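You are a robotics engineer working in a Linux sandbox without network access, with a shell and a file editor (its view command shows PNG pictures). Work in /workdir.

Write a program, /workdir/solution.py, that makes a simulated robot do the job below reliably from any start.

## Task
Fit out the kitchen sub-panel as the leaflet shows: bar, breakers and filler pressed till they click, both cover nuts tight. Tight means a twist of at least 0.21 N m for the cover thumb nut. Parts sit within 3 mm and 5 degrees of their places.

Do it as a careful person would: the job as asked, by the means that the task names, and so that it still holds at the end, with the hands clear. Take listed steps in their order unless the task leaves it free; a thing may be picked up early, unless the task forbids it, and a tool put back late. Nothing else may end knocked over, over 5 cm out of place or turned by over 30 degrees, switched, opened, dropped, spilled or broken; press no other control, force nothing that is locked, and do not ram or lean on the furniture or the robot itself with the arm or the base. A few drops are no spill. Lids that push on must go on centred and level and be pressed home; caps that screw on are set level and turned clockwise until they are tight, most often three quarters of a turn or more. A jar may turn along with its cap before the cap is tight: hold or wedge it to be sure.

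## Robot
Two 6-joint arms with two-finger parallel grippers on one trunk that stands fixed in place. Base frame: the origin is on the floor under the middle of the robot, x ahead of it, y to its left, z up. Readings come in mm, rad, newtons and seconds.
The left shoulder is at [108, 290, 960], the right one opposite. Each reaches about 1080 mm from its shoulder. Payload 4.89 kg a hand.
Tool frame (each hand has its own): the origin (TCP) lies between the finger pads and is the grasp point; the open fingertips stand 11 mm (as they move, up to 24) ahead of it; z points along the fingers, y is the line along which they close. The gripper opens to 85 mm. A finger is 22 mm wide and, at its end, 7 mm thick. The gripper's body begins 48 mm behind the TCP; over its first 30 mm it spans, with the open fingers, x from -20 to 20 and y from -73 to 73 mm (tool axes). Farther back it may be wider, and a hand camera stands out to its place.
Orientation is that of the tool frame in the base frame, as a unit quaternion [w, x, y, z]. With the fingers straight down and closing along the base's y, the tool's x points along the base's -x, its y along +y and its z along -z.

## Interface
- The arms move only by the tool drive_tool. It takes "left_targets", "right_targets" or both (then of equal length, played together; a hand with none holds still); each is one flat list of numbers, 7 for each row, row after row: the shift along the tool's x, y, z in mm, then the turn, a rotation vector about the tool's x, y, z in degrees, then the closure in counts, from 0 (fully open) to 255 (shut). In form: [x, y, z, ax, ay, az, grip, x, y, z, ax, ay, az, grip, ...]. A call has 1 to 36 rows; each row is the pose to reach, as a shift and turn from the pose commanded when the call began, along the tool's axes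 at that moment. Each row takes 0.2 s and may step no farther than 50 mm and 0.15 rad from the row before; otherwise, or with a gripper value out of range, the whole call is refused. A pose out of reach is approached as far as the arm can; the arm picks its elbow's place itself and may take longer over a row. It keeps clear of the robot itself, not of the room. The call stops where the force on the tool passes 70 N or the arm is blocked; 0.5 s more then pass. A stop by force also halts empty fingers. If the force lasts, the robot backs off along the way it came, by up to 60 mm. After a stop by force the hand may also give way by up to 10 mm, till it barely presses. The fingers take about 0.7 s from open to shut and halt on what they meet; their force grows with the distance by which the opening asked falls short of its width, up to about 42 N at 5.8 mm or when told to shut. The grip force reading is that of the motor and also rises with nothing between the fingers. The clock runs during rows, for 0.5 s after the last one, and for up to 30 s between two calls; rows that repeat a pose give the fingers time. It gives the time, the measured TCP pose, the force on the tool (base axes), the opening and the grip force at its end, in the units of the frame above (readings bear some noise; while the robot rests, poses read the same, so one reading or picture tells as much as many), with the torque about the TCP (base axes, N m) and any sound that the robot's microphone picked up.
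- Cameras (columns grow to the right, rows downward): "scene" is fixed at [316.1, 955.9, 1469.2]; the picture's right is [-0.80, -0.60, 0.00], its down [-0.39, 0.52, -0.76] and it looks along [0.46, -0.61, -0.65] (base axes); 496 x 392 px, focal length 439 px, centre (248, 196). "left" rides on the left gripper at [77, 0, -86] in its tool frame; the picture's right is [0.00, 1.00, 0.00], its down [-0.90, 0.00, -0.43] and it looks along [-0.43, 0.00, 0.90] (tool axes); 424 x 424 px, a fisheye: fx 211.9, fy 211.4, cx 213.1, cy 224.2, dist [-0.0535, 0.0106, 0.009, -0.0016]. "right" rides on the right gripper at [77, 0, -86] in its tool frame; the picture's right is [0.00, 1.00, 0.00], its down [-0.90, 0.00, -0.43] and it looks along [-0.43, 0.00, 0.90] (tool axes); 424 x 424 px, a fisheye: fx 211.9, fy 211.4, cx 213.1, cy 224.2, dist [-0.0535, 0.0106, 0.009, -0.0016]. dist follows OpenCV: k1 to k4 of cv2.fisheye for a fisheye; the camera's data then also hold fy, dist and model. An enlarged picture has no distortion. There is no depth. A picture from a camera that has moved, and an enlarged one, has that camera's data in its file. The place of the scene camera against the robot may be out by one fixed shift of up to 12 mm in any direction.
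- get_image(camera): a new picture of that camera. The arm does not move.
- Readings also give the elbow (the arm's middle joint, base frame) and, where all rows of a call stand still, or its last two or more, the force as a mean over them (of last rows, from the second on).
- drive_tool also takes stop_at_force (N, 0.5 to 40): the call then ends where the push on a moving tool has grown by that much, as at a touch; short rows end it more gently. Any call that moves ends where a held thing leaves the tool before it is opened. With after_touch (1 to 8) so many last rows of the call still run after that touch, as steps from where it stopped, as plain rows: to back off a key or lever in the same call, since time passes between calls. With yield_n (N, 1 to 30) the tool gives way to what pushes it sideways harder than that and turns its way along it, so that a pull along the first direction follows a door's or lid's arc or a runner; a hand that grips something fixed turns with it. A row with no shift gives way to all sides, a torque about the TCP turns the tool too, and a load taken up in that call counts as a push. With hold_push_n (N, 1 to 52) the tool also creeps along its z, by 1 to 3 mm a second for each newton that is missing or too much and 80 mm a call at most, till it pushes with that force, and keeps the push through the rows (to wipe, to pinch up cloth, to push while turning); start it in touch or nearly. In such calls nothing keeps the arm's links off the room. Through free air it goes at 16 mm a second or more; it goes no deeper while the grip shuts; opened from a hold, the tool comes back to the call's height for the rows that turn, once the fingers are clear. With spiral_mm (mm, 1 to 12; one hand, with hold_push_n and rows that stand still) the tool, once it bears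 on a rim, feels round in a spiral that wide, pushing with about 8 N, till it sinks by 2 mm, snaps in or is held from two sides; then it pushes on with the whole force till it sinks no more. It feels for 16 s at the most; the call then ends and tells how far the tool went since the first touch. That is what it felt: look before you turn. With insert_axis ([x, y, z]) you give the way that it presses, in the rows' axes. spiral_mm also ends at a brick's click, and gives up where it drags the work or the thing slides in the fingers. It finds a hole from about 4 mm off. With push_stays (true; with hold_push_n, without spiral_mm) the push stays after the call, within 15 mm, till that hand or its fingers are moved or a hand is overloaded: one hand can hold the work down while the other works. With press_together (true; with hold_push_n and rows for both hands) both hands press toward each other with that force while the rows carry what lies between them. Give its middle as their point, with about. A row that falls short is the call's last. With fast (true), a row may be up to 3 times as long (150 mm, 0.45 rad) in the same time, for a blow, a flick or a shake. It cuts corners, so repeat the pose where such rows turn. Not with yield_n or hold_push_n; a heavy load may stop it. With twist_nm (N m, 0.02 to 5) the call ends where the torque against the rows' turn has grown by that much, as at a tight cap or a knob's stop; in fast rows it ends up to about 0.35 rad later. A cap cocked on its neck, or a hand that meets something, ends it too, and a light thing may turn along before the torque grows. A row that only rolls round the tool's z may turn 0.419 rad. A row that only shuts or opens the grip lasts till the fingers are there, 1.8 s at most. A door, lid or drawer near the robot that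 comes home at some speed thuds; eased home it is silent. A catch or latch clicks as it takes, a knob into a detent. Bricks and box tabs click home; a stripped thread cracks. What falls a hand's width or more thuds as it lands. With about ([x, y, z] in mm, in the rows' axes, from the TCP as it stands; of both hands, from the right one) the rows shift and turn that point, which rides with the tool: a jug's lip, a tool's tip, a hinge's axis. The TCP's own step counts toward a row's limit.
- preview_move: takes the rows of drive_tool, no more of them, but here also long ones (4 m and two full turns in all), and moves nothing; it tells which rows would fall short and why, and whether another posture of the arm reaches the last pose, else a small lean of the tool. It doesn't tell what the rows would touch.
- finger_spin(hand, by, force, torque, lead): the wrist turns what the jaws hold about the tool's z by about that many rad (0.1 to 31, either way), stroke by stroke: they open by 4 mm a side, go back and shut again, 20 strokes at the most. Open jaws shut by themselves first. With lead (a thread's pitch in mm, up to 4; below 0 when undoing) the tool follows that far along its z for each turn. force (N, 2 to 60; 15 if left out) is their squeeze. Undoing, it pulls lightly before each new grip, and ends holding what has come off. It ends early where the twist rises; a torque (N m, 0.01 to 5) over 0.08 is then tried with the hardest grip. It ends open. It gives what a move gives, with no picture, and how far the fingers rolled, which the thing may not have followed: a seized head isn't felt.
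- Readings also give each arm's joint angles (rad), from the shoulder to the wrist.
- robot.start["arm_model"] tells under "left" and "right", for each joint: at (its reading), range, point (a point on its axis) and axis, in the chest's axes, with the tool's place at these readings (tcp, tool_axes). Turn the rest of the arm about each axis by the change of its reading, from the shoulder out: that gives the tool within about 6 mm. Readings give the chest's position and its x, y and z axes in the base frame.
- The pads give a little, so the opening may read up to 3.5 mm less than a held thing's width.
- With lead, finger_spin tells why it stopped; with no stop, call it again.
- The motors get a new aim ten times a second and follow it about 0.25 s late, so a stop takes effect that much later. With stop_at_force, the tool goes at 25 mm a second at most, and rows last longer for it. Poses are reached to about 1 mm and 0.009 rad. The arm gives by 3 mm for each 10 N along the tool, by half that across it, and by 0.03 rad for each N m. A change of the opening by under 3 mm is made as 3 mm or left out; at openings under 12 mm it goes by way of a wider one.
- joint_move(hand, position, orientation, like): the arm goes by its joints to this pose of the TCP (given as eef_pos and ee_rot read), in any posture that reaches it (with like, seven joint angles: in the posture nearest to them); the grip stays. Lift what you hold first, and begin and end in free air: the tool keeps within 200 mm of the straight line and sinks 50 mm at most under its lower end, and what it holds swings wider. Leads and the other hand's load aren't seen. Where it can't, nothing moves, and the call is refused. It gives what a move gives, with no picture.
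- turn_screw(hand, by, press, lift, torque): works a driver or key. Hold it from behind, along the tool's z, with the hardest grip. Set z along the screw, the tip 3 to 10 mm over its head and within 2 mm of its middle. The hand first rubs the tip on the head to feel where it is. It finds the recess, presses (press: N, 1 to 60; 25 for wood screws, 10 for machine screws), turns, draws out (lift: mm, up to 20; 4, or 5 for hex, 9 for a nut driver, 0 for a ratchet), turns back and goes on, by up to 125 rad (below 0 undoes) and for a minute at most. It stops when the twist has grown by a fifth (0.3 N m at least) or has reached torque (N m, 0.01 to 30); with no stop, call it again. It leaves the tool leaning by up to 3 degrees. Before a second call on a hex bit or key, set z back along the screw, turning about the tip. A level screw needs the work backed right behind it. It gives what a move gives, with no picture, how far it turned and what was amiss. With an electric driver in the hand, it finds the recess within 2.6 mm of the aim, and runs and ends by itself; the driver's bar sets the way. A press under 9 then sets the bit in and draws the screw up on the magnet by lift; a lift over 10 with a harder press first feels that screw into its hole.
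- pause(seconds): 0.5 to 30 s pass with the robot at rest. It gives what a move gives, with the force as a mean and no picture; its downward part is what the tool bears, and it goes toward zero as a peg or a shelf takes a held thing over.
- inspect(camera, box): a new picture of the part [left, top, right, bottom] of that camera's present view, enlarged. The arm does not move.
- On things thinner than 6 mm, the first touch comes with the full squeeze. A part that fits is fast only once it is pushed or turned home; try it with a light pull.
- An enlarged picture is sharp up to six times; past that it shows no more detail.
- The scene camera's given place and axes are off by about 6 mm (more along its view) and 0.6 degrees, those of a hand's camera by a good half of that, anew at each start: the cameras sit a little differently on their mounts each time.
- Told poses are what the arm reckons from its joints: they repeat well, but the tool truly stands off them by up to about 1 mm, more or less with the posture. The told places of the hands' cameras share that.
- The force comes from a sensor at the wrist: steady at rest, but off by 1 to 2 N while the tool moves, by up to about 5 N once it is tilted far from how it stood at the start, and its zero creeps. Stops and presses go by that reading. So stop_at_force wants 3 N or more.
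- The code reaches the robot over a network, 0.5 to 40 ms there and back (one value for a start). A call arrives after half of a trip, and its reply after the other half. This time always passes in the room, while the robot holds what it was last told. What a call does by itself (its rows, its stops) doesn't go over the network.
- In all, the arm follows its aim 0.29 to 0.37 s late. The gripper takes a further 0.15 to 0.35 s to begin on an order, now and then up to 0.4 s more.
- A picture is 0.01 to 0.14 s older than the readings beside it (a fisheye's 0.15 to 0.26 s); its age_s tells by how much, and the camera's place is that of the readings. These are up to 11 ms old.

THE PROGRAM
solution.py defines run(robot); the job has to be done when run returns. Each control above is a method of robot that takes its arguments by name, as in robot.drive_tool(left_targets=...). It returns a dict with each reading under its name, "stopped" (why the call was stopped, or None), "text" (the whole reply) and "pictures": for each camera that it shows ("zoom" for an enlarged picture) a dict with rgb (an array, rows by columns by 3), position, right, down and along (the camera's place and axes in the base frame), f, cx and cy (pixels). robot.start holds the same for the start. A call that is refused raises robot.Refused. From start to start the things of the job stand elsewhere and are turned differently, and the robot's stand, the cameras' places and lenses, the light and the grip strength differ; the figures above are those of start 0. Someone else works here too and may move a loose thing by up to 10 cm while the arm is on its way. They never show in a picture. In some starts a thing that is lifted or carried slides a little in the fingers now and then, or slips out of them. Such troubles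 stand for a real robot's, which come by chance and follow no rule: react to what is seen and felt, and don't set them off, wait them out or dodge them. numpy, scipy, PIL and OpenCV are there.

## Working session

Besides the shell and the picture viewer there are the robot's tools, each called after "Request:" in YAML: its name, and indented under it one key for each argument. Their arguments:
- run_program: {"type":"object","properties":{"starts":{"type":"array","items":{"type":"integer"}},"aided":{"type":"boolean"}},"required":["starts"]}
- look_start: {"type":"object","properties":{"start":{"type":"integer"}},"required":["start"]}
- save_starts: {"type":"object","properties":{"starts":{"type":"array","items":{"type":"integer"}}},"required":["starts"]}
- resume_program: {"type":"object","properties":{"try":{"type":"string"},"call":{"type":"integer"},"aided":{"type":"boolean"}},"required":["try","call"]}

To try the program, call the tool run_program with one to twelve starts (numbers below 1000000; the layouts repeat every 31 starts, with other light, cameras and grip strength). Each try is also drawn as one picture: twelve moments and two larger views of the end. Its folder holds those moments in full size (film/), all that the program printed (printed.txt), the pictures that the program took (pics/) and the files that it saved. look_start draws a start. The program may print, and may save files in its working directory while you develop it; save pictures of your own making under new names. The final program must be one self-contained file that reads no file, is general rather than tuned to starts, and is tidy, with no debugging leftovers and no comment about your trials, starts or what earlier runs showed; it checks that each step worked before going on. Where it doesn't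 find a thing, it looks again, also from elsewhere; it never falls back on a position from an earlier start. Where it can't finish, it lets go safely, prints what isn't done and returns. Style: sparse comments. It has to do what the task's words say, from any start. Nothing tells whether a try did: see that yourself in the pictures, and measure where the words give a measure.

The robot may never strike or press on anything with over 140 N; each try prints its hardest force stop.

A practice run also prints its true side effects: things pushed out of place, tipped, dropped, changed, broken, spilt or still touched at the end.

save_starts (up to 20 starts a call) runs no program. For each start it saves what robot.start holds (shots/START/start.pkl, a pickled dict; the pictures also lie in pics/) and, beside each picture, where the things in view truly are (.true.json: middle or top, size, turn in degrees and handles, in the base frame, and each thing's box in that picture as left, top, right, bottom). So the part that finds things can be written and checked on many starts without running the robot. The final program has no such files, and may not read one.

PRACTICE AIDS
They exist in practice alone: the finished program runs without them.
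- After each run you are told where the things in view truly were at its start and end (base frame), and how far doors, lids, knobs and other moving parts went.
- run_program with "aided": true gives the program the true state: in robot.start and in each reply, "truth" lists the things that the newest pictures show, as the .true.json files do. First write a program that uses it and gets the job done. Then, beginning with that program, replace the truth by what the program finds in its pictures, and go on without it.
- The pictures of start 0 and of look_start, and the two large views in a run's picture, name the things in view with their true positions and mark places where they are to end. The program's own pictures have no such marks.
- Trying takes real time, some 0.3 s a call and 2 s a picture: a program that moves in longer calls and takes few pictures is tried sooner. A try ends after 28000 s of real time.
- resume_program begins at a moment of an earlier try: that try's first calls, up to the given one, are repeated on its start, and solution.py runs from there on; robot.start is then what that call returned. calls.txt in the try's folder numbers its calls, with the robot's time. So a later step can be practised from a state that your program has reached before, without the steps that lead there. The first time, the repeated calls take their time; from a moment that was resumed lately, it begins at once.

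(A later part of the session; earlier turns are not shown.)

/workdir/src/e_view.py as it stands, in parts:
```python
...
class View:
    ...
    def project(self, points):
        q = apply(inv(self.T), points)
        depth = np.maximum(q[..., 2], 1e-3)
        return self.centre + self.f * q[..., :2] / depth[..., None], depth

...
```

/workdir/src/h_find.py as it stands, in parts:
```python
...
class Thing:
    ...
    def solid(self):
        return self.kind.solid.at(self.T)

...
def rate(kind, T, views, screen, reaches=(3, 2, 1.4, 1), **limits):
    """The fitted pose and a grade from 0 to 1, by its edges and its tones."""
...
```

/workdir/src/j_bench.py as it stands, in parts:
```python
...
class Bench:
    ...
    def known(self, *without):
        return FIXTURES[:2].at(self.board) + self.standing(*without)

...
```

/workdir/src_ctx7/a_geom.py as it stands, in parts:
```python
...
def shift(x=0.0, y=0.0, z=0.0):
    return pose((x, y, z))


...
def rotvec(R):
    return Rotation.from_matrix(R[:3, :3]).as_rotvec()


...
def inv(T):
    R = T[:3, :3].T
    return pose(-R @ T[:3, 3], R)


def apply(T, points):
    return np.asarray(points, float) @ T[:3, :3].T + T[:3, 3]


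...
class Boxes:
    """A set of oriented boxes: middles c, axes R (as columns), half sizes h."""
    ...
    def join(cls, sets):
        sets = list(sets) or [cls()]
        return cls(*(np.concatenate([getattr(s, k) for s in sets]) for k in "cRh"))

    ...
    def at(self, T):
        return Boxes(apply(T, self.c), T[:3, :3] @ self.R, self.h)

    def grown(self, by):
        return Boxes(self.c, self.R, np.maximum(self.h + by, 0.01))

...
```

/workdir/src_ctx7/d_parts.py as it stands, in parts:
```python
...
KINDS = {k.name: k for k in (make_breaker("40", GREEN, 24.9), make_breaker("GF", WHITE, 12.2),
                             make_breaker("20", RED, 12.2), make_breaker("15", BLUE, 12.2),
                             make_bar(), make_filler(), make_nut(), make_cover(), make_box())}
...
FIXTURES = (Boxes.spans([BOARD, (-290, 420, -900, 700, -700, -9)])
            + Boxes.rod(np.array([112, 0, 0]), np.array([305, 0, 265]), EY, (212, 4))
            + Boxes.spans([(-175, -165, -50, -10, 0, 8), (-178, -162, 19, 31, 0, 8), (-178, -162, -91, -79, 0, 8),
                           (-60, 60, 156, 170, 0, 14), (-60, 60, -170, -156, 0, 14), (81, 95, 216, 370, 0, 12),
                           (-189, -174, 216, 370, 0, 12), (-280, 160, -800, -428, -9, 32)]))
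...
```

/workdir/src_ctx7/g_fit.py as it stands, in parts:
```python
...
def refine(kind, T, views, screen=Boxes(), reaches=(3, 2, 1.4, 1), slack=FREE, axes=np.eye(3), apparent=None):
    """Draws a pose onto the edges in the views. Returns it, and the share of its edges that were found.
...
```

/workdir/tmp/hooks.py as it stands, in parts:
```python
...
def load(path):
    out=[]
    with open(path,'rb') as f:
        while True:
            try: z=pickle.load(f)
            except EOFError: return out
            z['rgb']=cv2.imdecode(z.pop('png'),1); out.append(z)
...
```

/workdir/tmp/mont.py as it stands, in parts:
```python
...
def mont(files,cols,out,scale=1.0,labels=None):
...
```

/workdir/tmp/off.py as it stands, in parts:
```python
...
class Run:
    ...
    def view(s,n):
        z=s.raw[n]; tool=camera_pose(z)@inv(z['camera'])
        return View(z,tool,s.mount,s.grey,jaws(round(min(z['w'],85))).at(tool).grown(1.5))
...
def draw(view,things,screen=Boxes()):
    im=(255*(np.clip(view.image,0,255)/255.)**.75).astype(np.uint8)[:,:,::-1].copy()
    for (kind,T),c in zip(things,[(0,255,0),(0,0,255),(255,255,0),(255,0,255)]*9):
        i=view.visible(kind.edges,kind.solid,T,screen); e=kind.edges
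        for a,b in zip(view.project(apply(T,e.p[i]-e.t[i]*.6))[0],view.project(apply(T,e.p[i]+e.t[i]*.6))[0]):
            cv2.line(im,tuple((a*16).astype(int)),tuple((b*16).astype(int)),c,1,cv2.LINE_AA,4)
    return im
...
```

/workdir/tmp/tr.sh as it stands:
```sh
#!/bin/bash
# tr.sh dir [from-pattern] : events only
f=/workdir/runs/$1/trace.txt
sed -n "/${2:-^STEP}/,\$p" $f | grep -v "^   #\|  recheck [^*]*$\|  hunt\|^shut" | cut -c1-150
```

```bash
cd /workdir; tmp/tr.sh 029_start99 | sed -n '/slot 9 is not home/,/STEP 15/p' | cut -c1-130; cd tmp; cat >> off.py <<'E'
def states(r):
    S=[]
    with open(r.dir+'/states.pkl','rb') as f:
        while True:
            try: S.append(pickle.load(f))
            except EOFError: return S
def known_of(r,s,without=None):
    return FIXTURES.at(r.box)+KINDS['box'].solid.at(s['box'])+Boxes.join(KINDS[a].solid.at(T) for k,(a,T) in enumerate(s['loose']+s['fitted']) if k!=without)
E
cat > t26.py <<'E'
from off import *
ims=[]
for name in ('029_start105','029_start100'):
    r=Run(name); S=[s for s in states(r) if s['tag'][0]=='survey']
    s=[s for s in S if s['n']>(715 if '105' in name else 235)][0]
    ns=[n for n in sorted(r.raw) if n<=s['n']][-s['tag'][1]:]; print(ns)
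    V=[r.view(n) for n in ns]; known=known_of(r,s); kind=KINDS['nut']
    for z in (61.5,64,67,70,73):
        T,g=rate(kind,s['box']@shift(45,-132,z),V,known.grown(-1)); print(z,(inv(s['box'])@T)[:3,3].round(1),np.degrees(rotvec(inv(s['box'])@T)).round(1),round(g,2),round(refine(kind,T,V,known.grown(-1),())[1],2))
    T=s['box']@shift(45,-132,67)
    for v in V:
        u,w=v.project(apply(T,kind.middle))[0].astype(int); im=draw(v,[]); im2=draw(v,[(kind,T)],known.grown(-1))
        ims+=[cv2.resize(i[max(w-40,0):w+40,max(u-40,0):u+40],(240,240),interpolation=cv2.INTER_CUBIC) for i in (im,im2)]
mont(ims,6,'m.png',1)
E
python3 t26.py
```

```text
TROUBLE the 20 breaker in slot 9 is not home
  box [-2.9  0.2  0. ] 0.05 0.80
TROUBLE a part slipped out of the left hand
  box [-0.07 -0.18  0.  ] 0.09 0.78
  recheck 20 0.81 0.73 0.95 *
MOVE 20 [-32.59 -89.33  47.09] tilt 1.24 w 44 58 slope 1.24 
  hover 0.67 0.13 0.46
  sight 20 0.40 [-0.36 -0.01  0.36]
  watch 0.82
  box [ 0.04 -0.24  0.  ] -0.09 0.86
ramp [ 1.78 -0.23  6.41]
landed [ 1.9  -0.14  1.21] [ 0.03 -0.33  0.  ] for [-0. -0. -0.]
seated 20 0.78 [3.33 0.25 0.2 ] [ 0.31 -0.22  0.33]
TROUBLE the 20 breaker in slot 9 is not home
  box [ 2.84  0.38 -0.  ] 0.06 0.77
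seated 20 0.80 [-0.2  -0.03 -0.11] [0.34 0.64 0.26]
STEP 15 breaker in slot 10
[715, 717, 719]
61.5 [  44.6 -132.1   64. ] [0.3 2.  0.1] 0.43 0.43
64 [  44.3 -132.5   67.2] [ 0.3 -0.6 -0.3] 0.89 0.89
67 [  44.2 -132.5   67.4] [ 0.3 -0.5 -0.2] 0.89 0.89
70 [  44.2 -132.5   67.4] [ 0.3 -0.5 -0.3] 0.9 0.9
73 [  45.7 -131.8   70. ] [ 0.5 -3.7 -1.1] 0.51 0.51
[284, 286, 288]
61.5 [  44.9 -131.8   61.1] [ 2.9  2.1 -0.1] 0.51 0.51
64 [  45.5 -131.4   67.2] [ 1.6 -0.1  0.4] 0.77 0.77
67 [  45.4 -131.5   67.3] [1.5 0.4 0.1] 0.78 0.78
70 [  45.4 -131.7   67.5] [1.1 0.5 1.1] 0.78 0.78
73 [  45.4 -133.9   69.6] [-5.9  0.2  1. ] 0.59 0.59
```

View /workdir/tmp/m.png

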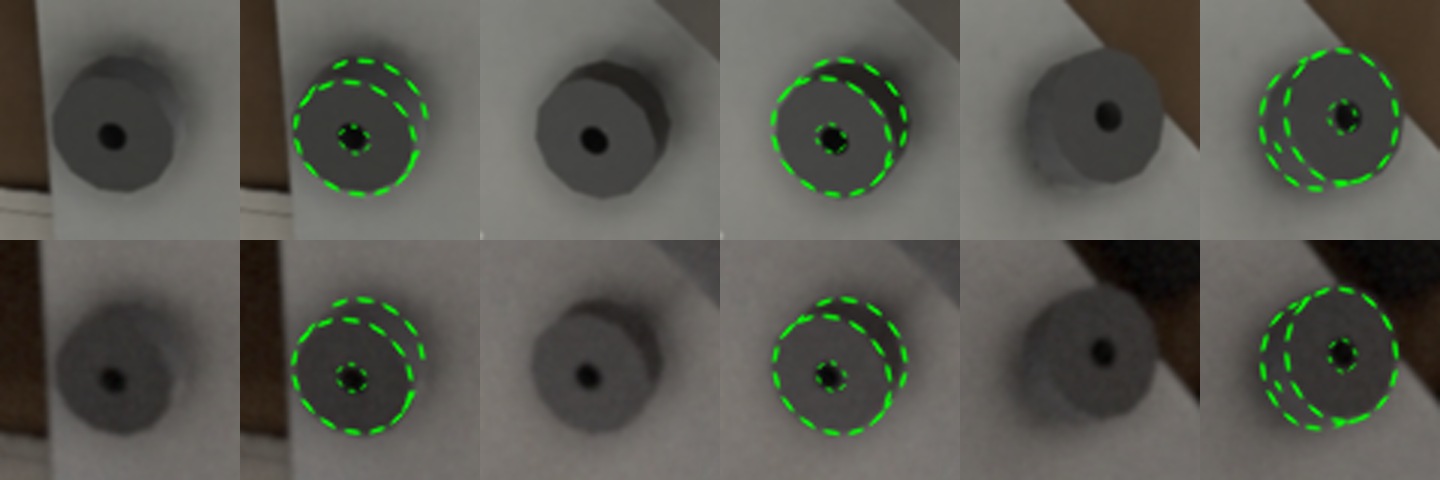

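```bash
cd /workdir && wc -l src/*.py && cat src/j_bench.py
```

```text
   184 src/a_geom.py
    69 src/b_arm.py
    74 src/c_shape.py
   151 src/d_parts.py
   143 src/e_view.py
   219 src/f_hand.py
    99 src/g_fit.py
   217 src/h_find.py
   202 src/i_plan.py
   199 src/j_bench.py
   328 src/k_handle.py
   290 src/l_job.py
  2175 total
from i_plan import *  #DEV
# ---------------------------------------------------------------- keeping track of the bench

PARTS = ["bar", *(name for name, _ in LEAFLET), "cover", "filler", "nut", "nut"]
PARK, ASIDE = shift(480, -480, 1100) @ DOWN, shift(570, 520, 1100) @ DOWN
FLAT = (20, 20, 0.01, 0.01, 0.01, 10)


class Bench:
    """Where things are, as the left hand's camera has seen them.

    lost things have yet to be looked for; phantoms were seen, but could never be gripped.
    """

    def __init__(self, robot):
        self.link = Link(robot)
        self.left, self.right = Hand(self.link, "left"), Hand(self.link, "right")
        self.board = self.box = self.held = self.seen = None
        self.loose, self.fitted, self.lost, self.phantoms = [], [], [], []

    @property
    def missing(self):
        there = [thing.kind.name for thing in [*self.loose, *self.fitted, self.held] if thing]
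        return list((collections.Counter(PARTS) - collections.Counter(there)).elements())

    def standing(self, *without):
        things = [thing for thing in [self.box, *self.loose, *self.fitted] if thing not in without]
        return FIXTURES[2:].at(self.board) + Boxes.join(thing.solid for thing in things)

    def known(self, *without):
        return FIXTURES[:2].at(self.board) + self.standing(*without)

    def around(self, hand):
        """What a hand has to keep clear of."""
        other = (self.right if hand is self.left else self.left).body() or Boxes()
        if self.box is None:
            return [Boxes.spans([(550, 1300, -900, 900, 0, 900)]), other]
        return [self.known(), CLUTTER.at(self.board), other]

    def go(self, hand, T):
        hand.travel(T, *self.around(hand))

    # -- looking

    def look(self, point, span, distance, count, without=()):
        """Pictures of a point from directions as far apart as can be, with as little as can be in the way."""
        hand, options = self.left, []
        obstacles, screen = Boxes.join(self.around(hand)), self.standing(*without)
        near = point + np.array([(0, 0, 12), (15, 0, 12), (-15, 0, 12), (0, 15, 12), (0, -15, 12)])
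        for tilt, azimuth in [(0, 0), *itertools.product((14, 26, 38, 50), range(0, 360, 30))]:
            back = direction(azimuth, tilt)
            T = hand.viewpoint(point, back, distance, obstacles, 0)
            if T is not None:
                options.append((back, T, 0.8 * max(0, tilt - 26) + 25 * screen.hide(point + back * distance, near).mean()))

        def worth(choice):
            apart = min((angle_between(a[0], b[0]) for a, b in itertools.combinations(choice, 2)), default=0)
            return min(apart, 55) - sum(option[2] for option in choice)

        views = []
        choice = max(itertools.combinations(options, min(count, len(options))), key=worth)
        for _, T, _ in sorted(choice, key=lambda option: gap(option[1], hand.T)[0]):
            self.go(hand, T)
            views.append(hand.snap(point, span))
        return views

    def find_box(self):
        """Finds the box, and corrects the camera's mount and colours on it."""
        hand, rough = self.left, None
        for x, y in itertools.product((740, 620), (330, 130, 530, -50)):
            self.go(hand, shift(x, y, 1100) @ turn(EY, -20) @ DOWN)
            wide = hand.snap(np.array([x + 110, y, 770.0]), 600)
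            rough = spot_box(wide)
            if rough is not None:
                break
        else:
            raise Trouble("the box was not found")
        self.board, self.box, apparent = rough, Thing(KINDS["box"], rough), {}
        for y, azimuth, tilt, distance, yaw in ((0, 180, 25, 400, 0), (70, 110, 30, 260, -80), (-70, 150, 25, 250, -90),
                                                (-70, -140, 30, 260, 70), (70, -120, 20, 240, 90), (0, 180, 10, 250, 0)):
            point = apply(rough, (30, y, 35))
            T = hand.viewpoint(point, direction(azimuth, tilt), distance, Boxes.join(self.around(hand)), yaw)
            if T is not None:
                self.go(hand, T)
                view = hand.snap(point, 380 if distance > 300 else 220)
                apparent[view] = spot_box(view, rough)
        views = [view for view, T in apparent.items() if T is not None]
        if len(views) < 4:
            raise Trouble("the box was not seen from enough sides")
        T, share = refine(self.box.kind, rough, views, reaches=(1.5, 2, 2, 1.5, 1, 1, 0.8), slack=LEVEL, apparent=apparent)
        note('box', T[:3, 3], heading(T), share, len(views))  #DEV
        if share < 0.5:
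            raise Trouble("the box does not look as it should")
        self.board = self.box.T = T
        hand.grey[:] = measure_grey(wide, T)

    def find_cover(self, last=None):
        places = [(-46, 293), (0, 140), (-20, 0), (-150, 150), (-46, -293)]
        if last:
            places.insert(0, apply(inv(self.board), last.middle)[:2])
        for x, y in places:
            views = self.look(apply(self.board, (x, y, 30)), 460, 420, 2 + bool(last))
            roughs = [spot_cover(view, self.board[2, 3] + height) for height in (15, 60) for view in views]
            if last:
                roughs += [self.box.T @ shift(z=58), shift(z=self.board[2, 3] + 55 - last.T[2, 3]) @ last.T]
            T, grade = hunt_cover(views, roughs, self.box.solid.grown(-1))
            note('cover', apply(inv(self.board), T[:3, 3]), heading(T), grade)  #DEV
            if grade > 0.58:
                return self.loose.append(Thing(KINDS["cover"], T))

    def survey(self, spots, area, heights, tumbled):
        """Looks at spots of the board, and adds the missing parts that lie in an area."""
        views = [view for x, y in spots for view in self.look(apply(self.board, (x, y, 20)), 270, 320, 3)]
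        points = np.array(list(itertools.product(np.arange(*area[:2], 6), np.arange(*area[2:], 6), heights)))
        points = apply(self.board, points)
        for phantom in self.phantoms:
            points = points[norm(points - phantom.middle, axis=1) > 35]
        snapshot(self, ('survey', len(views), area, heights, tumbled))  #DEV
        self.recheck(views, [])
        wanted = [name for name in self.missing if name != "cover"]
        for thing in recognise(wanted, views, points, self.known(), tumbled):
            self.loose.append(thing)
            self.tidy(thing, views)
            note('found', thing.kind.name, apply(inv(self.board), thing.middle), thing.tilt)  #DEV

    def search(self, name, last=None):
        """Looks for a missing part: round where it last was, where the parts are laid out, then all over the table."""
        if name == "cover":
            return self.find_cover(last)
        low, high = (4, 12, 20, 28, 52), (-3, 6, 15, 27, 39, 52, 66, 84)
        beside = [(-165, 110), (-165, -40), (-165, -190), (-165, -330), (-20, -290), (110, -290)]
        rounds = [(beside, (-270, 230, -430, 200), low, False),
                  ([(x, y) for x in (-190, -50, 90) for y in range(-400, 461, 170)], (-290, 260, -520, 460), high, True)]
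        if last:
            x, y, _ = apply(inv(self.board), last.middle)
            around = [(max(x + dx, -200), y + dy) for dx in (-70, 70) for dy in (-80, 80)]
            rounds[:0] = [(spots, (x - r, x + r, y - r, y + r), high, True) for spots, r in (([(x, y)], 110), (around, 190))]
        count = self.missing.count(name)
        for plan in rounds:
            self.survey(*plan)
            if self.missing.count(name) < count:
                return
        self.phantoms.clear()

    def find(self, name):
        """The loose things of a name, once all that went astray has been looked for."""
        for thing in [thing for thing in self.loose if thing.misses > 3]:
            self.loose.remove(thing)
            self.phantoms.append(thing)
            self.lost.append(thing)
        while self.lost:
            thing = self.lost.pop()
            if thing.kind.name in self.missing:
                self.search(thing.kind.name, thing)
        if all(thing.kind.name != name for thing in self.loose):
            self.search(name)
        return [thing for thing in self.loose if thing.kind.name == name]

    def tidy(self, thing, views):
        """Sets a thing that rests on the board exactly level, and a nut's x axis level in any case."""
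        kind = thing.kind
        if kind.name == "nut":
            thing.T = frame(thing.T[:3, 3], thing.T[:3, 2], cross(EZ + 0.01 * EX, thing.T[:3, 2]))
        level = levelled(kind, thing.T)
        above = kind.solid.at(level).corners()[:, 2].min() - self.board[2, 3]
        if gap(level, thing.T)[1] < (7 if kind.name == "nut" else 2.5) and -2 < above < (2 if thing.tilt < 7 else 1.2):
            thing.T = refine(kind, shift(z=-above) @ level, views, self.standing(thing).grown(-1), (1.4, 1, 1), FLAT)[0]

    def recheck(self, views, things):
        """Fits the things anew, and drops those, and any others in plain view, that are not where they were."""
        for thing in list(self.loose):
            kind, screen = thing.kind, self.known(thing).grown(-1)
            mark = apply(thing.T, kind.marks[0][0].c)
            shown = [v for v in views if len(v.visible(kind.edges, kind.solid, thing.T, screen)) > 0.25 * len(kind.edges.p)
                     and v.shows(mark, screen)]
            if thing not in things and len(shown) < 2:
                continue
            T, grade = rate(kind, thing.T, views, screen)
            if grade < 0.72 or gap(T, thing.T)[0] > 1.5 or thing in things:
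                T, grade = best_twin(kind, T, views, screen)
            if grade < (SURE if thing in things else GOOD) and kind.name != "cover":
                part = kind.marks[0][0]
                again = hunt(kind, part, apply(thing.T, part.c[0]), views, self.known(thing), thing in things)
                if again[1] > grade + 0.03 and plausible(Thing(kind, again[0]), self.known(thing)):
                    T, grade = again
            note('  recheck', kind.name, grade, *gap(T if T is not None else thing.T, thing.T), '*' * (thing in things))  #DEV
            if grade < (0.55 if thing in things or gap(T, thing.T)[0] > 3 else 0.4):
                self.loose.remove(thing)
                self.lost.append(thing)
            elif thing in things or gap(T, thing.T)[0] > 2:
                thing.T = T
                self.tidy(thing, views)

    def review(self, thing):
        """Takes a close look at a loose thing."""
        span = max(150, 2.4 * thing.kind.radius)
        self.recheck(self.look(thing.middle, span, max(230, 0.8 * span), 2 + (span > 155), [thing]), [thing])
```

```bash
cd /workdir && cat src/l_job.py
```

```text
from k_handle import *  #DEV
# ---------------------------------------------------------------- the job

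TIGHT = 0.26


class Step:
    """A part and its seat in the box's frame.

    From clear above the seat it comes down by feel. A touch below sunk is one in the seat, below ramp one on a lead-in.
    It may sit at any of the yaws.
    """

    def __init__(self, title, name, seat, clear, sunk, ramp=0.0, yaws=(0,)):
        self.title, self.name, self.seat, self.yaws = title, name, seat, yaws
        self.clear, self.sunk, self.ramp = clear, sunk, ramp
        self.clicks = name not in ("cover", "nut")


STEPS = [Step("neutral bar", "bar", shift(58, 0, 23), 11, 2.9, 3.6, (0, 180)),
         *(Step(f"{name} breaker in slot {int(slot) + 1}", name, shift(-33, slot_y(slot), 12.5), 66, 3.5, 8.5)
           for name, slot in LEAFLET),
         Step("cover", "cover", shift(z=58), 28, 2.5),
         Step("filler plate", "filler", shift(-32.7, slot_y(FILLER_SLOT), 52), 33, 3.5, 8.5, (0, 180)),
         *(Step(f"{side} thumb nut", "nut", shift(x, y, 61.5), 19, 10, yaws=range(0, 360, 30))
           for side, (x, y) in zip(("left", "right"), STUDS))]


def likeliest(kind, misses):
    """Where a seat most likely is after the misses. Each is x, y, z and a turn, as its arc at the part's end."""
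    across = np.arange(-4.5, 4.6, 0.3)
    offsets = np.array(list(itertools.product(across, across, [0], np.arange(-0.9, 1, 0.3))))
    odds = -0.5 * ((offsets / (0.7, 0.7, 1, kind.radius * np.radians(0.2))) ** 2).sum(1)
    for miss in misses:
        odds += np.log(1 - 0.85 * np.exp(-2 * (((offsets - miss) * (1, 1, 0, 1)) ** 2).sum(1)))
    if kind.name == "nut" and misses:
        # A nut stops the higher on its stud's chamfer, the farther off it is.
        errors = np.array([z - 9.2 - np.minimum(norm(offsets[:, :2] - (x, y), axis=1), 3.4) for x, y, z, _ in misses[-5:]])
        odds = 0.4 * odds - 12 * ((errors ** 2).sum(0) - errors.sum(0) ** 2 / (len(errors) + 0.1))
    return offsets[odds.argmax()]


class Fitter(Handler):
    step = None

    @property
    def cover(self):
        return next((thing for thing in self.fitted if thing.kind.name == "cover"), None)

    def begin(self):
        self.go(self.right, PARK)
        self.find_box()
        self.find_cover()
        self.search("bar")

    def locate_box(self, views):
        """Corrects the place of the box, if enough of it, or of its cover, shows in the views."""
        mark = self.cover or self.box
        screen = Boxes.join(thing.solid for thing in self.fitted if thing is not mark) + self.left.load.at(self.left.T)

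        def fit(x, y):
            return refine(mark.kind, mark.T @ shift(x, y), views, screen.grown(1), slack=(2, 2, 0.01, 0.01, 0.01, 0.3))

        T, share = fit(0, 0)
        if share < 0.8:
            other = max(itertools.starmap(fit, itertools.product(range(-14, 15, 2), (-2, 0, 2))), key=grade_of)
            T, share = other if other[1] > share + 0.1 else (T, share)
        note('  box', (T - mark.T)[:3, 3], heading(T) - heading(mark.T), share)  #DEV
        if share > 0.55 and (mark is self.box or gap(T, mark.T)[0] > 1):
            self.move_box(T @ inv(mark.T))

    def move_box(self, move):
        for thing in [self.box, *self.fitted]:
            thing.T = move @ thing.T

    def follow_nut(self, step, nut):
        """Corrects the place of the box by that of a nut on its stud."""
        self.move_box(shift(*(nut.T - self.box.T @ step.seat)[:2, 3]))

    def target(self, step):
        """The held part's pose in its seat; it leans a little where that lies at the end of the arm's reach."""
        hand, seat = self.left, self.box.T @ step.seat
        if step.name == "filler":
            seat = seat @ shift(x=(inv(seat) @ self.cover.T @ step.seat)[0, 3])
        for lean in np.radians(np.arange(0, 4.1, 0.5)):
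            leaning = nudge(seat, np.r_[0, 0, 0, cross(EZ, hand.inward(seat)) * lean], seat[:3, 3])
            options = [(abs(q[5]), yaw) for yaw in step.yaws
                       for q in [hand.arm.solve(shift(z=step.clear) @ leaning @ turn(EZ, yaw) @ inv(self.in_hand))]
                       if q is not None]
            if options:
                return leaning @ turn(EZ, min(options)[1])
        raise Trouble("the seat is out of reach")

    def bring(self, step):
        """Carries the part over its seat and takes a look at both."""
        hand = self.left
        goal = self.target(step) @ inv(self.in_hand)
        STATE['bringing'] = self.box.T  #DEV
        self.go(hand, hand.raised(goal, goal[2, 3] + 100 - step.seat[2, 3]))
        STATE['bringing'] = None  #DEV
        self.watch()
        if step.name not in ("cover", "filler", "nut"):
            self.locate_box([hand.snap(apply(self.box.T, (30, step.seat[1, 3], 25)), 220)])
        if STATE.get('offset'): self.move_box(shift(*STATE['offset'].pop(0)))  #DEV

    def landings(self, step):
        """Lets the part down, each time where its seat most likely is. Yields whenever it has gone in or caught."""
        hand, kind = self.left, self.held.kind
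        misses = []
        while len(misses) < 16:
            seat, (x, y, _, swing) = self.target(step), likeliest(kind, misses)
            goal = seat @ shift(x, y) @ turn(EZ, np.degrees(swing / kind.radius)) @ inv(self.in_hand)
            outfit = jaws(int(hand.width)) + hand.palm
            if slope(goal) > 15 or hand.room(goal, self.known(), outfit, 0) < -0.5:
                raise Trouble(f"the {kind.name} is askew in the hand")
            above = shift(z=step.clear) @ goal
            if misses:
                hand.follow([pose(2 * (hand.inward(above) + cross(EZ, hand.inward(above)))) @ above @ turn(EZ, 1.5)])
                hand.glide(above, 15)
            elif hand.feel(above, 10, 0):
                raise Trouble(f"something is in the way of the {kind.name}")
            hand.feel(shift(z=-3) @ goal, 5, step.clear + 3, 1 + (step.clear > 40))
            if step.sunk <= (inv(seat) @ self.carried)[2, 3] < step.ramp:
                note('ramp', (inv(seat) @ self.carried)[:3, 3])  #DEV
                hand.feel(shift(z=-3) @ goal, 14, 15)
            self.check_hold()
            landed = inv(seat) @ self.carried
            note('landed', landed[:3, 3], np.degrees(rotvec(landed)), 'for', np.array([x, y, swing]))  #DEV
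            if landed[2, 3] < step.sunk or (kind.name == "nut" and hand.feel(shift(z=8) @ hand.aimed, 10)):
                yield
            misses.append((*landed[:3, 3], np.radians(heading(landed)) * kind.radius))
            hand.glide(above, 8)
            self.watch()
        raise Trouble(f"the {kind.name} did not go into its seat", 2)

    def press(self, clicks):
        """Pushes the held part down, harder and harder, till a click has been heard."""
        hand = self.left
        for force in (25, 40):
            if self.link.clicks == clicks:
                hand.feel(shift(z=-30) @ hand.aimed, force, 30)
        if self.link.clicks == clicks:
            hand.play([hand.aimed] * 15, hold_push_n=52)
        return self.link.clicks > clicks

    def insert(self, step):
        """Fetches a part and puts it in its place. Returns it, with the fingers still on it, and whether it clicked."""
        self.fetch(step.name)
        self.bring(step)
        clicks = self.link.clicks
        for _ in self.landings(step):
            if not step.clicks or self.press(clicks):
                break
        self.loose.append(self.release())
        return self.loose[-1], self.link.clicks > clicks

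    def tighten(self, step, nut):
        """Runs the nut between the fingers down its stud. True once it holds against the whole twist."""
        hand = self.left
        self.follow_nut(step, nut)
        for lead in (2.5, 0.5, 0, 0, 0, 0):
            text = hand.spin(by=25, force=25, torque=TIGHT + 0.04, lead=1.0)
            self.in_hand = inv(self.grasp.G)
            hand.glide(shift(z=lead) @ self.target(step) @ self.grasp.G)
            if "rose to the torque" in text and self.holds_twist():
                return True
        return False

    def holds_twist(self):
        """Turns the nut on in small steps. True once the wrist has felt the whole twist over three of them."""
        hand, twists = self.left, [0, 0]
        zero = np.array(hand.reading("ft_torque"))
        hand.grip(0)
        while np.mean(twists[-3:]) < TIGHT and len(twists) < 20 and hand.width > 20:
            hand.play([hand.aimed @ turn(EZ, 2.5)] * 4)
            twists.append((zero - hand.reading("ft_torque")) @ hand.T[:3, 2])
        note('twist', ' '.join('%.2f' % t for t in twists[2:]), hand.width)  #DEV
        hand.grip(42)
        return np.mean(twists[-3:]) >= TIGHT

    def entered(self, step, thing):
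        """Whether a loose thing is already in the mouth of its seat."""
        if step.name == "nut":
            return self.threaded(thing, [step.seat[:2, 3]])
        seats = (self.box.T @ step.seat @ shift(z=1.5) @ turn(EZ, yaw) for yaw in step.yaws)
        return not thing.misses and any(within(thing.T, seat, 3.5, 3.5) for seat in seats)

    def resume(self, step, thing):
        """Puts the fingers round a part that has entered its seat, and presses it if it is one to click. True if it did."""
        hand, self.grasp = self.left, thing.kind.holds[0]
        self.in_hand = inv(self.grasp.G)
        if step.name == "nut":
            self.follow_nut(step, thing)
        goal = shift(z=max((thing.T - self.box.T @ step.seat)[2, 3], 0)) @ self.target(step) @ self.grasp.G
        thing.misses += step.clicks or step.name == "cover"
        hand.grip(self.grasp.width + 15)
        self.go(hand, hand.raised(goal, goal[2, 3] + 60))
        hand.glide(shift(z=20) @ goal, 15)
        if hand.feel(goal, 6) or not step.clicks:
            return False
        hand.grip(0)
        return self.press(self.link.clicks)

    def settled(self, step, thing, clicked):
        """Looks whether a part that was let go is in its seat. After a click, only a clear picture tells otherwise."""
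        seat = self.box.T @ step.seat
        span = np.clip(2.4 * thing.kind.radius, 110, 440)
        views = self.look(thing.middle, span, max(200, 0.8 * span), 2 + (span > 200), [thing])
        home = seat @ turn(EZ, heading(inv(seat) @ thing.T))
        T, grade = max((rate(thing.kind, start, views, self.known(thing).grown(-1)) for start in (thing.T, home)),
                       key=grade_of)
        note('seated', thing.kind.name, grade, (inv(seat) @ T)[:3, 3], np.degrees(rotvec(inv(seat) @ T)))  #DEV
        thing.T = home if clicked and 0.2 < grade < 0.65 else T
        if grade < (0.2 if clicked else 0.35):
            self.loose.remove(thing)
            self.lost.append(thing)
        return thing in self.loose and norm((thing.T - seat)[:3, 3]) < 2.8 and thing.tilt < 4

    def install(self, step):
        hand, again, self.step = self.left, step is self.step, step
        if again or step.name == "cover":
            self.locate_box([view for stud in STUDS for view in self.look(apply(self.box.T, (*stud, 50)), 170, 210, 2)])
        thing = next((thing for thing in self.find(step.name) if self.entered(step, thing)), None)
        thing, clicked = (thing, self.resume(step, thing)) if thing else self.insert(step)
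        firm = step.name != "nut" or self.tighten(step, thing)
        hand.grip(self.grasp.width + 12)
        hand.glide(shift(z=14) @ hand.aimed, 8)
        self.rise(hand)
        hand.grip(85)
        if not (self.settled(step, thing, clicked) and firm):
            raise Trouble(f"the {step.title} is not home")
        self.loose.remove(thing)
        self.fitted.append(thing)

    def recover(self):
        """Empties the hands and brings them into free air."""
        STATE['bringing'] = None  #DEV
        if self.held:
            self.ease_off(EZ)
            if self.carrier.width < 5:
                self.lost.append(self.release(30))
        for hand in (self.left, self.right):
            self.rise(hand)
        if self.held and self.carrier is self.right:
            with contextlib.suppress(Trouble):
                self.take_back()
        if self.held and self.carrier is self.right:
            self.go(self.left, ASIDE)
        if self.held:
            self.put_down()
        if not within(self.right.T, PARK, 20, 10):
            self.go(self.right, PARK)

    def stand_clear(self):
        """Ends with empty hands, away from the work."""
        with contextlib.suppress(Trouble):
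            self.recover()
        with contextlib.suppress(Trouble):
            if self.held:
                self.carrier.feel(shift(z=-250) @ self.carrier.aimed, 4)
                self.release(85)
                self.rise(self.carrier)

    def insist(self, action, *arguments):
        spent = 0
        while spent < 10:
            try:
                if spent:
                    self.recover()
                return action(*arguments)
            except (Trouble, ValueError, IndexError) as trouble:
                import traceback; isinstance(trouble, Trouble) or note('BUG', traceback.format_exc())  #DEV
                note('TROUBLE', str(trouble))  #DEV
                print(f"{self.link.reply['time']:.0f} s: {trouble}")
                spent += getattr(trouble, "cost", 1)
        raise Trouble("giving up")


def run(robot):
    fitter, steps = Fitter(robot), list(STEPS)
    steps = [s for s in steps if any(k in s.title for k in STATE.get('only', ['']))]  #DEV
    try:
        fitter.insist(fitter.begin)
        while steps:
            note('STEP', steps[0].title); STATE['step'] = steps[0].title  #DEV
            fitter.insist(fitter.install, steps[0])
            steps.pop(0)
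    except Trouble:
        print("Not done:", ", ".join(step.title for step in steps))
    fitter.stand_clear()
```

```bash
cd /workdir && cat src/k_handle.py
```

```text
from j_bench import *  #DEV
# ---------------------------------------------------------------- handling parts

SLIDING, SWIVELLING = (6, 0.1, 6, 0.01, 0.01, 0.01), (6, 0.1, 6, 0.01, 8, 0.01)


class Handler(Bench):
    """Takes things up, turns them and sets them down.

    held is the thing that the carrier has, at in_hand in its tool frame; seen is where the left camera last saw it there.
    """

    def hold(self, hand, thing, T):
        """Notes that a hand carries a thing, which is at T."""
        self.held, self.carrier, self.in_hand = thing, hand, inv(hand.T) @ T
        for each in (self.left, self.right):
            each.load = thing.kind.solid.at(self.in_hand) if each is hand else Boxes()

    @property
    def carried(self):
        return self.carrier.T @ self.in_hand

    def check_hold(self):
        if self.carrier.width < 5:
            raise Trouble(f"the {self.held.kind.name} slipped out")

    def release(self, opening=None):
        """Notes that the held thing now stays where it is, and opens the fingers if an opening is given."""
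        thing, hand = self.held, self.carrier
        thing.T = self.carried
        hand.load, self.held, self.seen = Boxes(), None, None
        if opening:
            hand.grip(opening)
        return thing

    def take(self, access):
        hand, thing, grasp = self.left, access.thing, access.grasp
        hover = pose(access.away) @ access.T
        first = not hand.tries(access.T)
        hand.tried.append(access.T)
        thing.misses += 1
        self.go(hand, hover)
        view = hand.snap(thing.middle, np.clip(2.4 * thing.kind.radius, 120, 240))
        T, share = refine(thing.kind, thing.T, [view], self.known(thing).grown(-1), slack=(3, 3, 0.3, 0.3, 0.3, 3))
        note('  hover', share, *gap(T, thing.T))  #DEV
        if first and (share < 0.45 or norm(apply(T, thing.kind.middle) - thing.middle) > 2.5):
            raise Trouble(f"the {thing.kind.name} has moved")
        self.close_in(hand, hover, access.T, grasp, access.opening)
        hand.tried, thing.misses = [], 0
        self.loose.remove(thing)
        self.hold(hand, thing, self.centred(hand, thing.T, grasp))
        self.grasp, self.seen = grasp, None
        if not grasp.rough:
            self.memorise()
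        self.ease_off(unit(access.away))
        hand.glide(hover, 12)

    def ease_off(self, way):
        """Begins to lift the held thing, and lets go of it if it has caught on something."""
        hand, start = self.carrier, self.carrier.aimed
        hand.glide(pose(6 * way) @ start)
        if hand.reading("force")[2] < -12:
            hand.glide(start)
            self.loose.append(self.release(hand.width + 12))
            raise Trouble(f"the {self.loose[-1].kind.name} has caught on something")

    def close_in(self, hand, hover, T, grasp, opening):
        """Goes from the hover to a pose and grips. Backs out if that fails."""
        hand.grip(opening)
        touched = hand.feel(T, 6)
        if not touched:
            for width in (*np.arange(opening - 4, grasp.width, -4), 0):
                hand.grip(width)
        note('shut', hand.width, grasp.width)  #DEV
        if touched or not -4 - 9 * grasp.rough < hand.width - grasp.width < 2 + 4 * grasp.rough:
            hand.grip(opening)
            hand.glide(hover, 15)
            raise Trouble("the fingers met something on their way" if touched else "the fingers did not close on the part")

    @staticmethod
    def centred(hand, T, grasp):
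        """Where a thing at T comes to be once the pads have closed on it."""
        off = inv(T @ grasp.G) @ hand.T
        return hand.T @ inv(grasp.G @ shift(off[0, 3], 0, off[2, 3]) @ pose(R=rotation(rotvec(off) * EY)))

    # -- watching what the left hand holds

    def glance(self):
        """Takes a picture of the held thing. Returns a function that fits its place in the hand to that."""
        kind = self.held.kind
        view = self.left.snap(apply(self.carried, kind.middle), np.clip(2.2 * kind.radius, 70, 170))

        def fit(start, slack, **options):
            T, share = refine(kind, view.tool @ start, [view], slack=slack, axes=view.tool[:3, :3], **options)
            return inv(view.tool) @ T, share

        return fit

    def memorise(self):
        seen, share = self.glance()(self.in_hand, SLIDING, reaches=(2, 1.4, 1, 1))
        note('  sight', self.held.kind.name, share, (seen - self.in_hand)[:3, 3])  #DEV
        good = share > 0.5 and within(seen, self.in_hand, 3, 1)
        self.seen = seen if good else self.in_hand
        self.in_hand = shift(x=0.6 * (self.seen - self.in_hand)[0, 3]) @ self.in_hand

    def watch(self):
        """Makes sure of the load, and allows for a slide between the pads where the picture clearly shows one."""
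        self.check_hold()
        if self.seen is None:
            return
        fit = self.glance()
        now, share = fit(self.seen, SLIDING, reaches=())
        note('  watch', share)  #DEV
        for slack, angles in ((SLIDING, (0,)), (SWIVELLING, (0, -8, 8, -16, 16, -26, 26))):
            if share < 0.8:
                fits = [fit(shift(x, 0, z) @ turn(EY, angle) @ self.seen, slack)
                        for x, z, angle in itertools.product((0, -4, 4), (0, 4, 8, -4), angles)]
                other, merit = max(((T, s - 0.004 * sum(gap(T, self.seen))) for T, s in fits), key=grade_of)
                if merit > max(share + 0.12, 0.5):
                    now, share = other, merit
        if not within(now, self.seen, 0.5, 0.5):  #DEV
            note('SLIDE', self.held.kind.name, share, (now - self.seen)[:3, 3], gap(now, self.seen)[1], 'down', -self.left.T[2, :3])  #DEV
        self.hold(self.left, self.held, self.left.T @ now @ inv(self.seen) @ self.in_hand)
        self.seen = now

    # -- setting down

    def leave(self, access):
        hand, T = self.carrier, access.T
        self.go(hand, pose(access.away) @ T)
        self.watch()
        corrected = access.thing.T @ inv(self.in_hand)
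        if hand.room(corrected, self.known(), jaws(int(hand.width)) + hand.palm, 0) > 0:
            T = corrected
        hover = pose(access.away) @ T
        if not within(hover, hand.aimed, 2, 2):
            hand.glide(hover)
        if not hand.feel(shift(z=1) @ T, 4):
            hand.feel(shift(z=-4) @ T, 3)
        self.check_hold()
        thing = self.release(access.opening)
        thing.T = access.thing.T
        self.loose.append(thing)
        hand.glide(hover, 12)

    def put_down(self):
        """Sets the held thing on the board, upright if that can be."""
        hand, kind = self.carrier, self.held.kind
        grasp, opening = Grasp(inv(self.in_hand), hand.width), int(min(hand.width + 14, 85))
        planner, outfit = Planner(hand, kind, self.board, self.standing(), 1), jaws(opening) + hand.palm
        for rest in kind.rests + LEANS:
            for _, place in planner.places(rest):
                access = Access(place, grasp, opening, 90 * EZ)
                if all(hand.room(shift(z=z) @ access.T, planner.obstacles, outfit) > 0.5 for z in (0, 30, 60, 90)):
                    return self.leave(access)
        raise Trouble(f"there is no place for the {kind.name}")

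    # -- getting hold of a part

    def planner(self, thing, margin, *more):
        return Planner(self.left, thing.kind, self.board, Boxes.join([self.standing(thing), *more]), margin)

    def plan(self, things, name):
        """The next move with one of the things: where to take it, and where to leave it, unless it is fitted as name."""
        snapshot(self, ('plan', name, [self.loose.index(t) for t in things]))  #DEV
        planners = functools.lru_cache(maxsize=None)(self.planner)
        levels = [*itertools.product(range(3), (3, 0.5)), *itertools.product(range(3), (-0.5,))]
        for (depth, margin), thing in itertools.product(levels, things):
            planner = planners(thing, margin)
            move = planner.transfer(thing, depth) if depth else (thing.kind.name == name and planner.direct(thing), None)
            if move and move[0]:
                return move
        for margin, thing in itertools.product((0.5, -0.5), things):
            move = planners(thing, margin).transfer(thing, 0, LEANS + thing.kind.rests)
            if move:
                return move
        return next(filter(None, map(self.clearing, things)), None)

    def clearing(self, thing):
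        """A move that takes a neighbour out of a thing's way."""
        if not Planner(self.left, thing.kind, self.board, self.standing(*self.loose), 0.5).manages(thing):
            return None
        others = [(other.solid.clearance(thing.solid, 60), n) for n, other in enumerate(self.loose)
                  if other is not thing and other.kind.name != "cover"]
        for other in (self.loose[n] for distance, n in sorted(others) if distance < 60):
            planner = self.planner(other, 0.5)
            planner.spots = self.planner(other, 0.5, Boxes.spans([(-90, 90, -90, 90, -30, 0)]).at(pose(thing.middle))).spots
            move = planner.transfer(other, 0)
            if move:
                return move
        return None

    def drag(self, thing):
        """Draws a thing that cannot be gripped into more room, with the shut fingertips on its top."""
        hand, planner = self.left, self.planner(thing, 0.5)
        touch, move = planner.dragging(thing)
        note('DRAG', thing.kind.name, move[:3, 3], slope(touch))  #DEV
        hand.grip(0)
        self.go(hand, hand.raised(touch, touch[2, 3] + 90))
        hand.glide(shift(z=15) @ touch, 15)
        if hand.feel(shift(z=-8) @ touch, 7, 20):
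            shares = np.r_[np.zeros(5), np.linspace(0, 1, 20), 1, 1]
            hand.play([blend(hand.aimed, move @ hand.aimed, share) for share in shares], hold_push_n=8)
            thing.T = move @ thing.T
        hand.glide(shift(z=20) @ hand.aimed, 15)
        self.rise(hand)

    def rise(self, hand):
        height = (self.board[2, 3] if self.box else 800) + 170
        if hand.T[2, 3] < height:
            hand.glide(hand.raised(hand.aimed, height), 15)

    def threaded(self, thing, studs=STUDS):
        """Whether a thing is a nut on one of the studs."""
        *place, height = (inv(self.box.T) @ thing.T)[:3, 3]
        return thing.kind.name == "nut" and thing.tilt < 10 and 55 < height < 71 and \
            any(norm(np.subtract(place, stud)) < 3 for stud in studs)

    def in_the_way(self, thing):
        """Whether a thing has fallen into the box or onto it."""
        return np.all(np.abs(apply(inv(self.box.T), thing.middle)[:2]) < (100, 160)) and not self.threaded(thing)

    def fetch(self, name):
        """Gets a part into the left hand, held as it is to be fitted. What lies in the box is taken out first."""
        for _ in range(10):
            if self.left.width < 80:
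                self.left.grip(85)
            things = [thing for thing in self.find(name) if not self.threaded(thing)]
            if not things:
                raise Trouble(f"the {name} was not found", 4)
            things = list(filter(self.in_the_way, self.loose)) or things
            move = self.plan(things, name)
            thing = move[0].thing if move else things[0]
            self.review(thing)
            self.find(name)
            things = [other for other in ([thing] if thing in things else things) if other in self.loose]
            if thing not in self.loose or not things:
                continue
            move = self.plan(things, name)
            if not move:
                self.drag(things[0])
                continue
            take, leave = move
            note('MOVE', take.thing.kind.name, apply(inv(self.board), take.thing.middle), 'tilt', take.thing.tilt, 'w', take.grasp.width, take.opening, 'slope', slope(take.T), 'rough' * take.grasp.rough, *([] if leave is None else [apply(inv(self.board), leave.thing.middle), leave.thing.tilt]))  #DEV
            self.take(take)
            if leave:
                self.leave(leave)
                continue
            if take.grasp not in thing.kind.holds:
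                self.hand_over()
                self.take_back()
            return
        raise Trouble(f"the {name} could not be set upright")

    # -- turning the bar over between the hands

    def meeting(self, taker, roll, grasps):
        """A pose of the bar between the hands, rolled from screws up, and the grasp for the hand that takes it there."""
        giver, obstacles = self.carrier, self.known() + CLUTTER.at(self.board)
        for height, pitch, (x, y), swing, end, grasp in itertools.product(
                (140, 180, 240), (30, 15, 45), ((-120, -220), (-130, -130)), (0, -20, 20), (0, 180), grasps):
            point = apply(self.board, (x, y, height))
            back = self.right.arm.base - point
            T = (pose(point) @ turn(EZ, np.degrees(np.arctan2(-back[0], back[1])) + swing) @ turn(EX, pitch)
                 @ turn(EZ, end) @ turn(EY, -roll) @ shift(z=-10))
            pairs = ((giver.body(T @ inv(self.in_hand) @ shift(z=-a), giver.palm + jaws(36), 20),
                      taker.body(T @ grasp.G @ shift(z=-b), taker.palm + jaws(32), 20)) for a, b in ((0, 0), (0, 60), (60, 0)))
            if all(a and b and a.clearance(b) > 5 and (a + b + self.held.kind.solid.at(T)).clearance(obstacles) > 12
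                   for a, b in pairs):
                return T, grasp
        raise Trouble("the hands cannot meet")

    def find_roll(self):
        """Corrects how a roughly gripped bar lies in the left hand."""
        fit = self.glance()
        T, share = max((fit(self.in_hand @ shift(z=10) @ turn(EY, roll) @ shift(z=-10), (4, 2, 3, 10, 8, 0.5))
                        for roll in range(-45, 61, 15)), key=grade_of)
        note('  roll', share, (inv(self.in_hand) @ T)[:3, 3], np.degrees(rotvec(inv(self.in_hand) @ T)))  #DEV
        if share > 0.5:
            self.hold(self.left, self.held, self.left.T @ T)

    def hand_over(self):
        """Passes the bar to the right hand, which takes it by one end."""
        if self.grasp.rough:
            self.find_roll()
        grasps = [Grasp(shift(z=10) @ turn(EZ, end) @ frame((0, 43 + fingertip(12), 0), -EY, EZ) @ turn(EZ, flip), 12)
                  for end, flip in itertools.product((0, 180), repeat=2)]
        T, grasp = self.meeting(self.right, np.degrees(np.arctan2(-self.in_hand[2, 0], -self.in_hand[2, 2])), grasps)
        self.go(self.left, T @ inv(self.in_hand))
        self.watch()
        if self.grasp.rough:
            self.find_roll()
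        self.pass_to(self.right, grasp, 34)
        self.left.grip(85)

    def take_back(self):
        """Has the right hand turn the bar screws up, and takes it over with the left."""
        right, thing = self.right, self.held
        for _ in range(3):
            S, grasp = self.meeting(self.left, 0, thing.kind.holds[:2])
            self.go(right, S @ inv(self.in_hand))
            views = self.look(apply(self.carried, thing.kind.middle), 170, 200, 3)
            self.check_hold()
            screen, grade = right.body(outfit=right.palm + jaws(12)), 0
            for spread in (1, 4):
                if grade < SURE:
                    T, _ = hunt_near(thing.kind, self.carried, views, screen, 3 * spread, 0.06 * spread)
                    T, grade = best_twin(thing.kind, T, views, screen, 15)
            note('  in right', grade, (inv(self.carried) @ T)[:3, 3], np.degrees(rotvec(inv(self.carried) @ T)))  #DEV
            if grade > 0.7 and abs(apply(inv(T), right.T[:3, 3])[1]) > 50:
                self.hold(right, thing, T)
                if within(T, S, 15, 12):
                    self.pass_to(self.left, grasp, 28)
                    self.grasp = grasp
                    self.memorise()
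                    return self.go(right, PARK)
        raise Trouble("the bar was not seen in the right hand")

    def pass_to(self, hand, grasp, opening):
        T, giver = self.carried, self.carrier
        hover = T @ grasp.G @ shift(z=-60)
        self.go(hand, hover)
        self.check_hold()
        self.close_in(hand, hover, T @ grasp.G, grasp, opening)
        self.hold(hand, self.release(36), self.centred(hand, T, grasp))
        giver.glide(giver.aimed @ shift(z=-60), 15)
```

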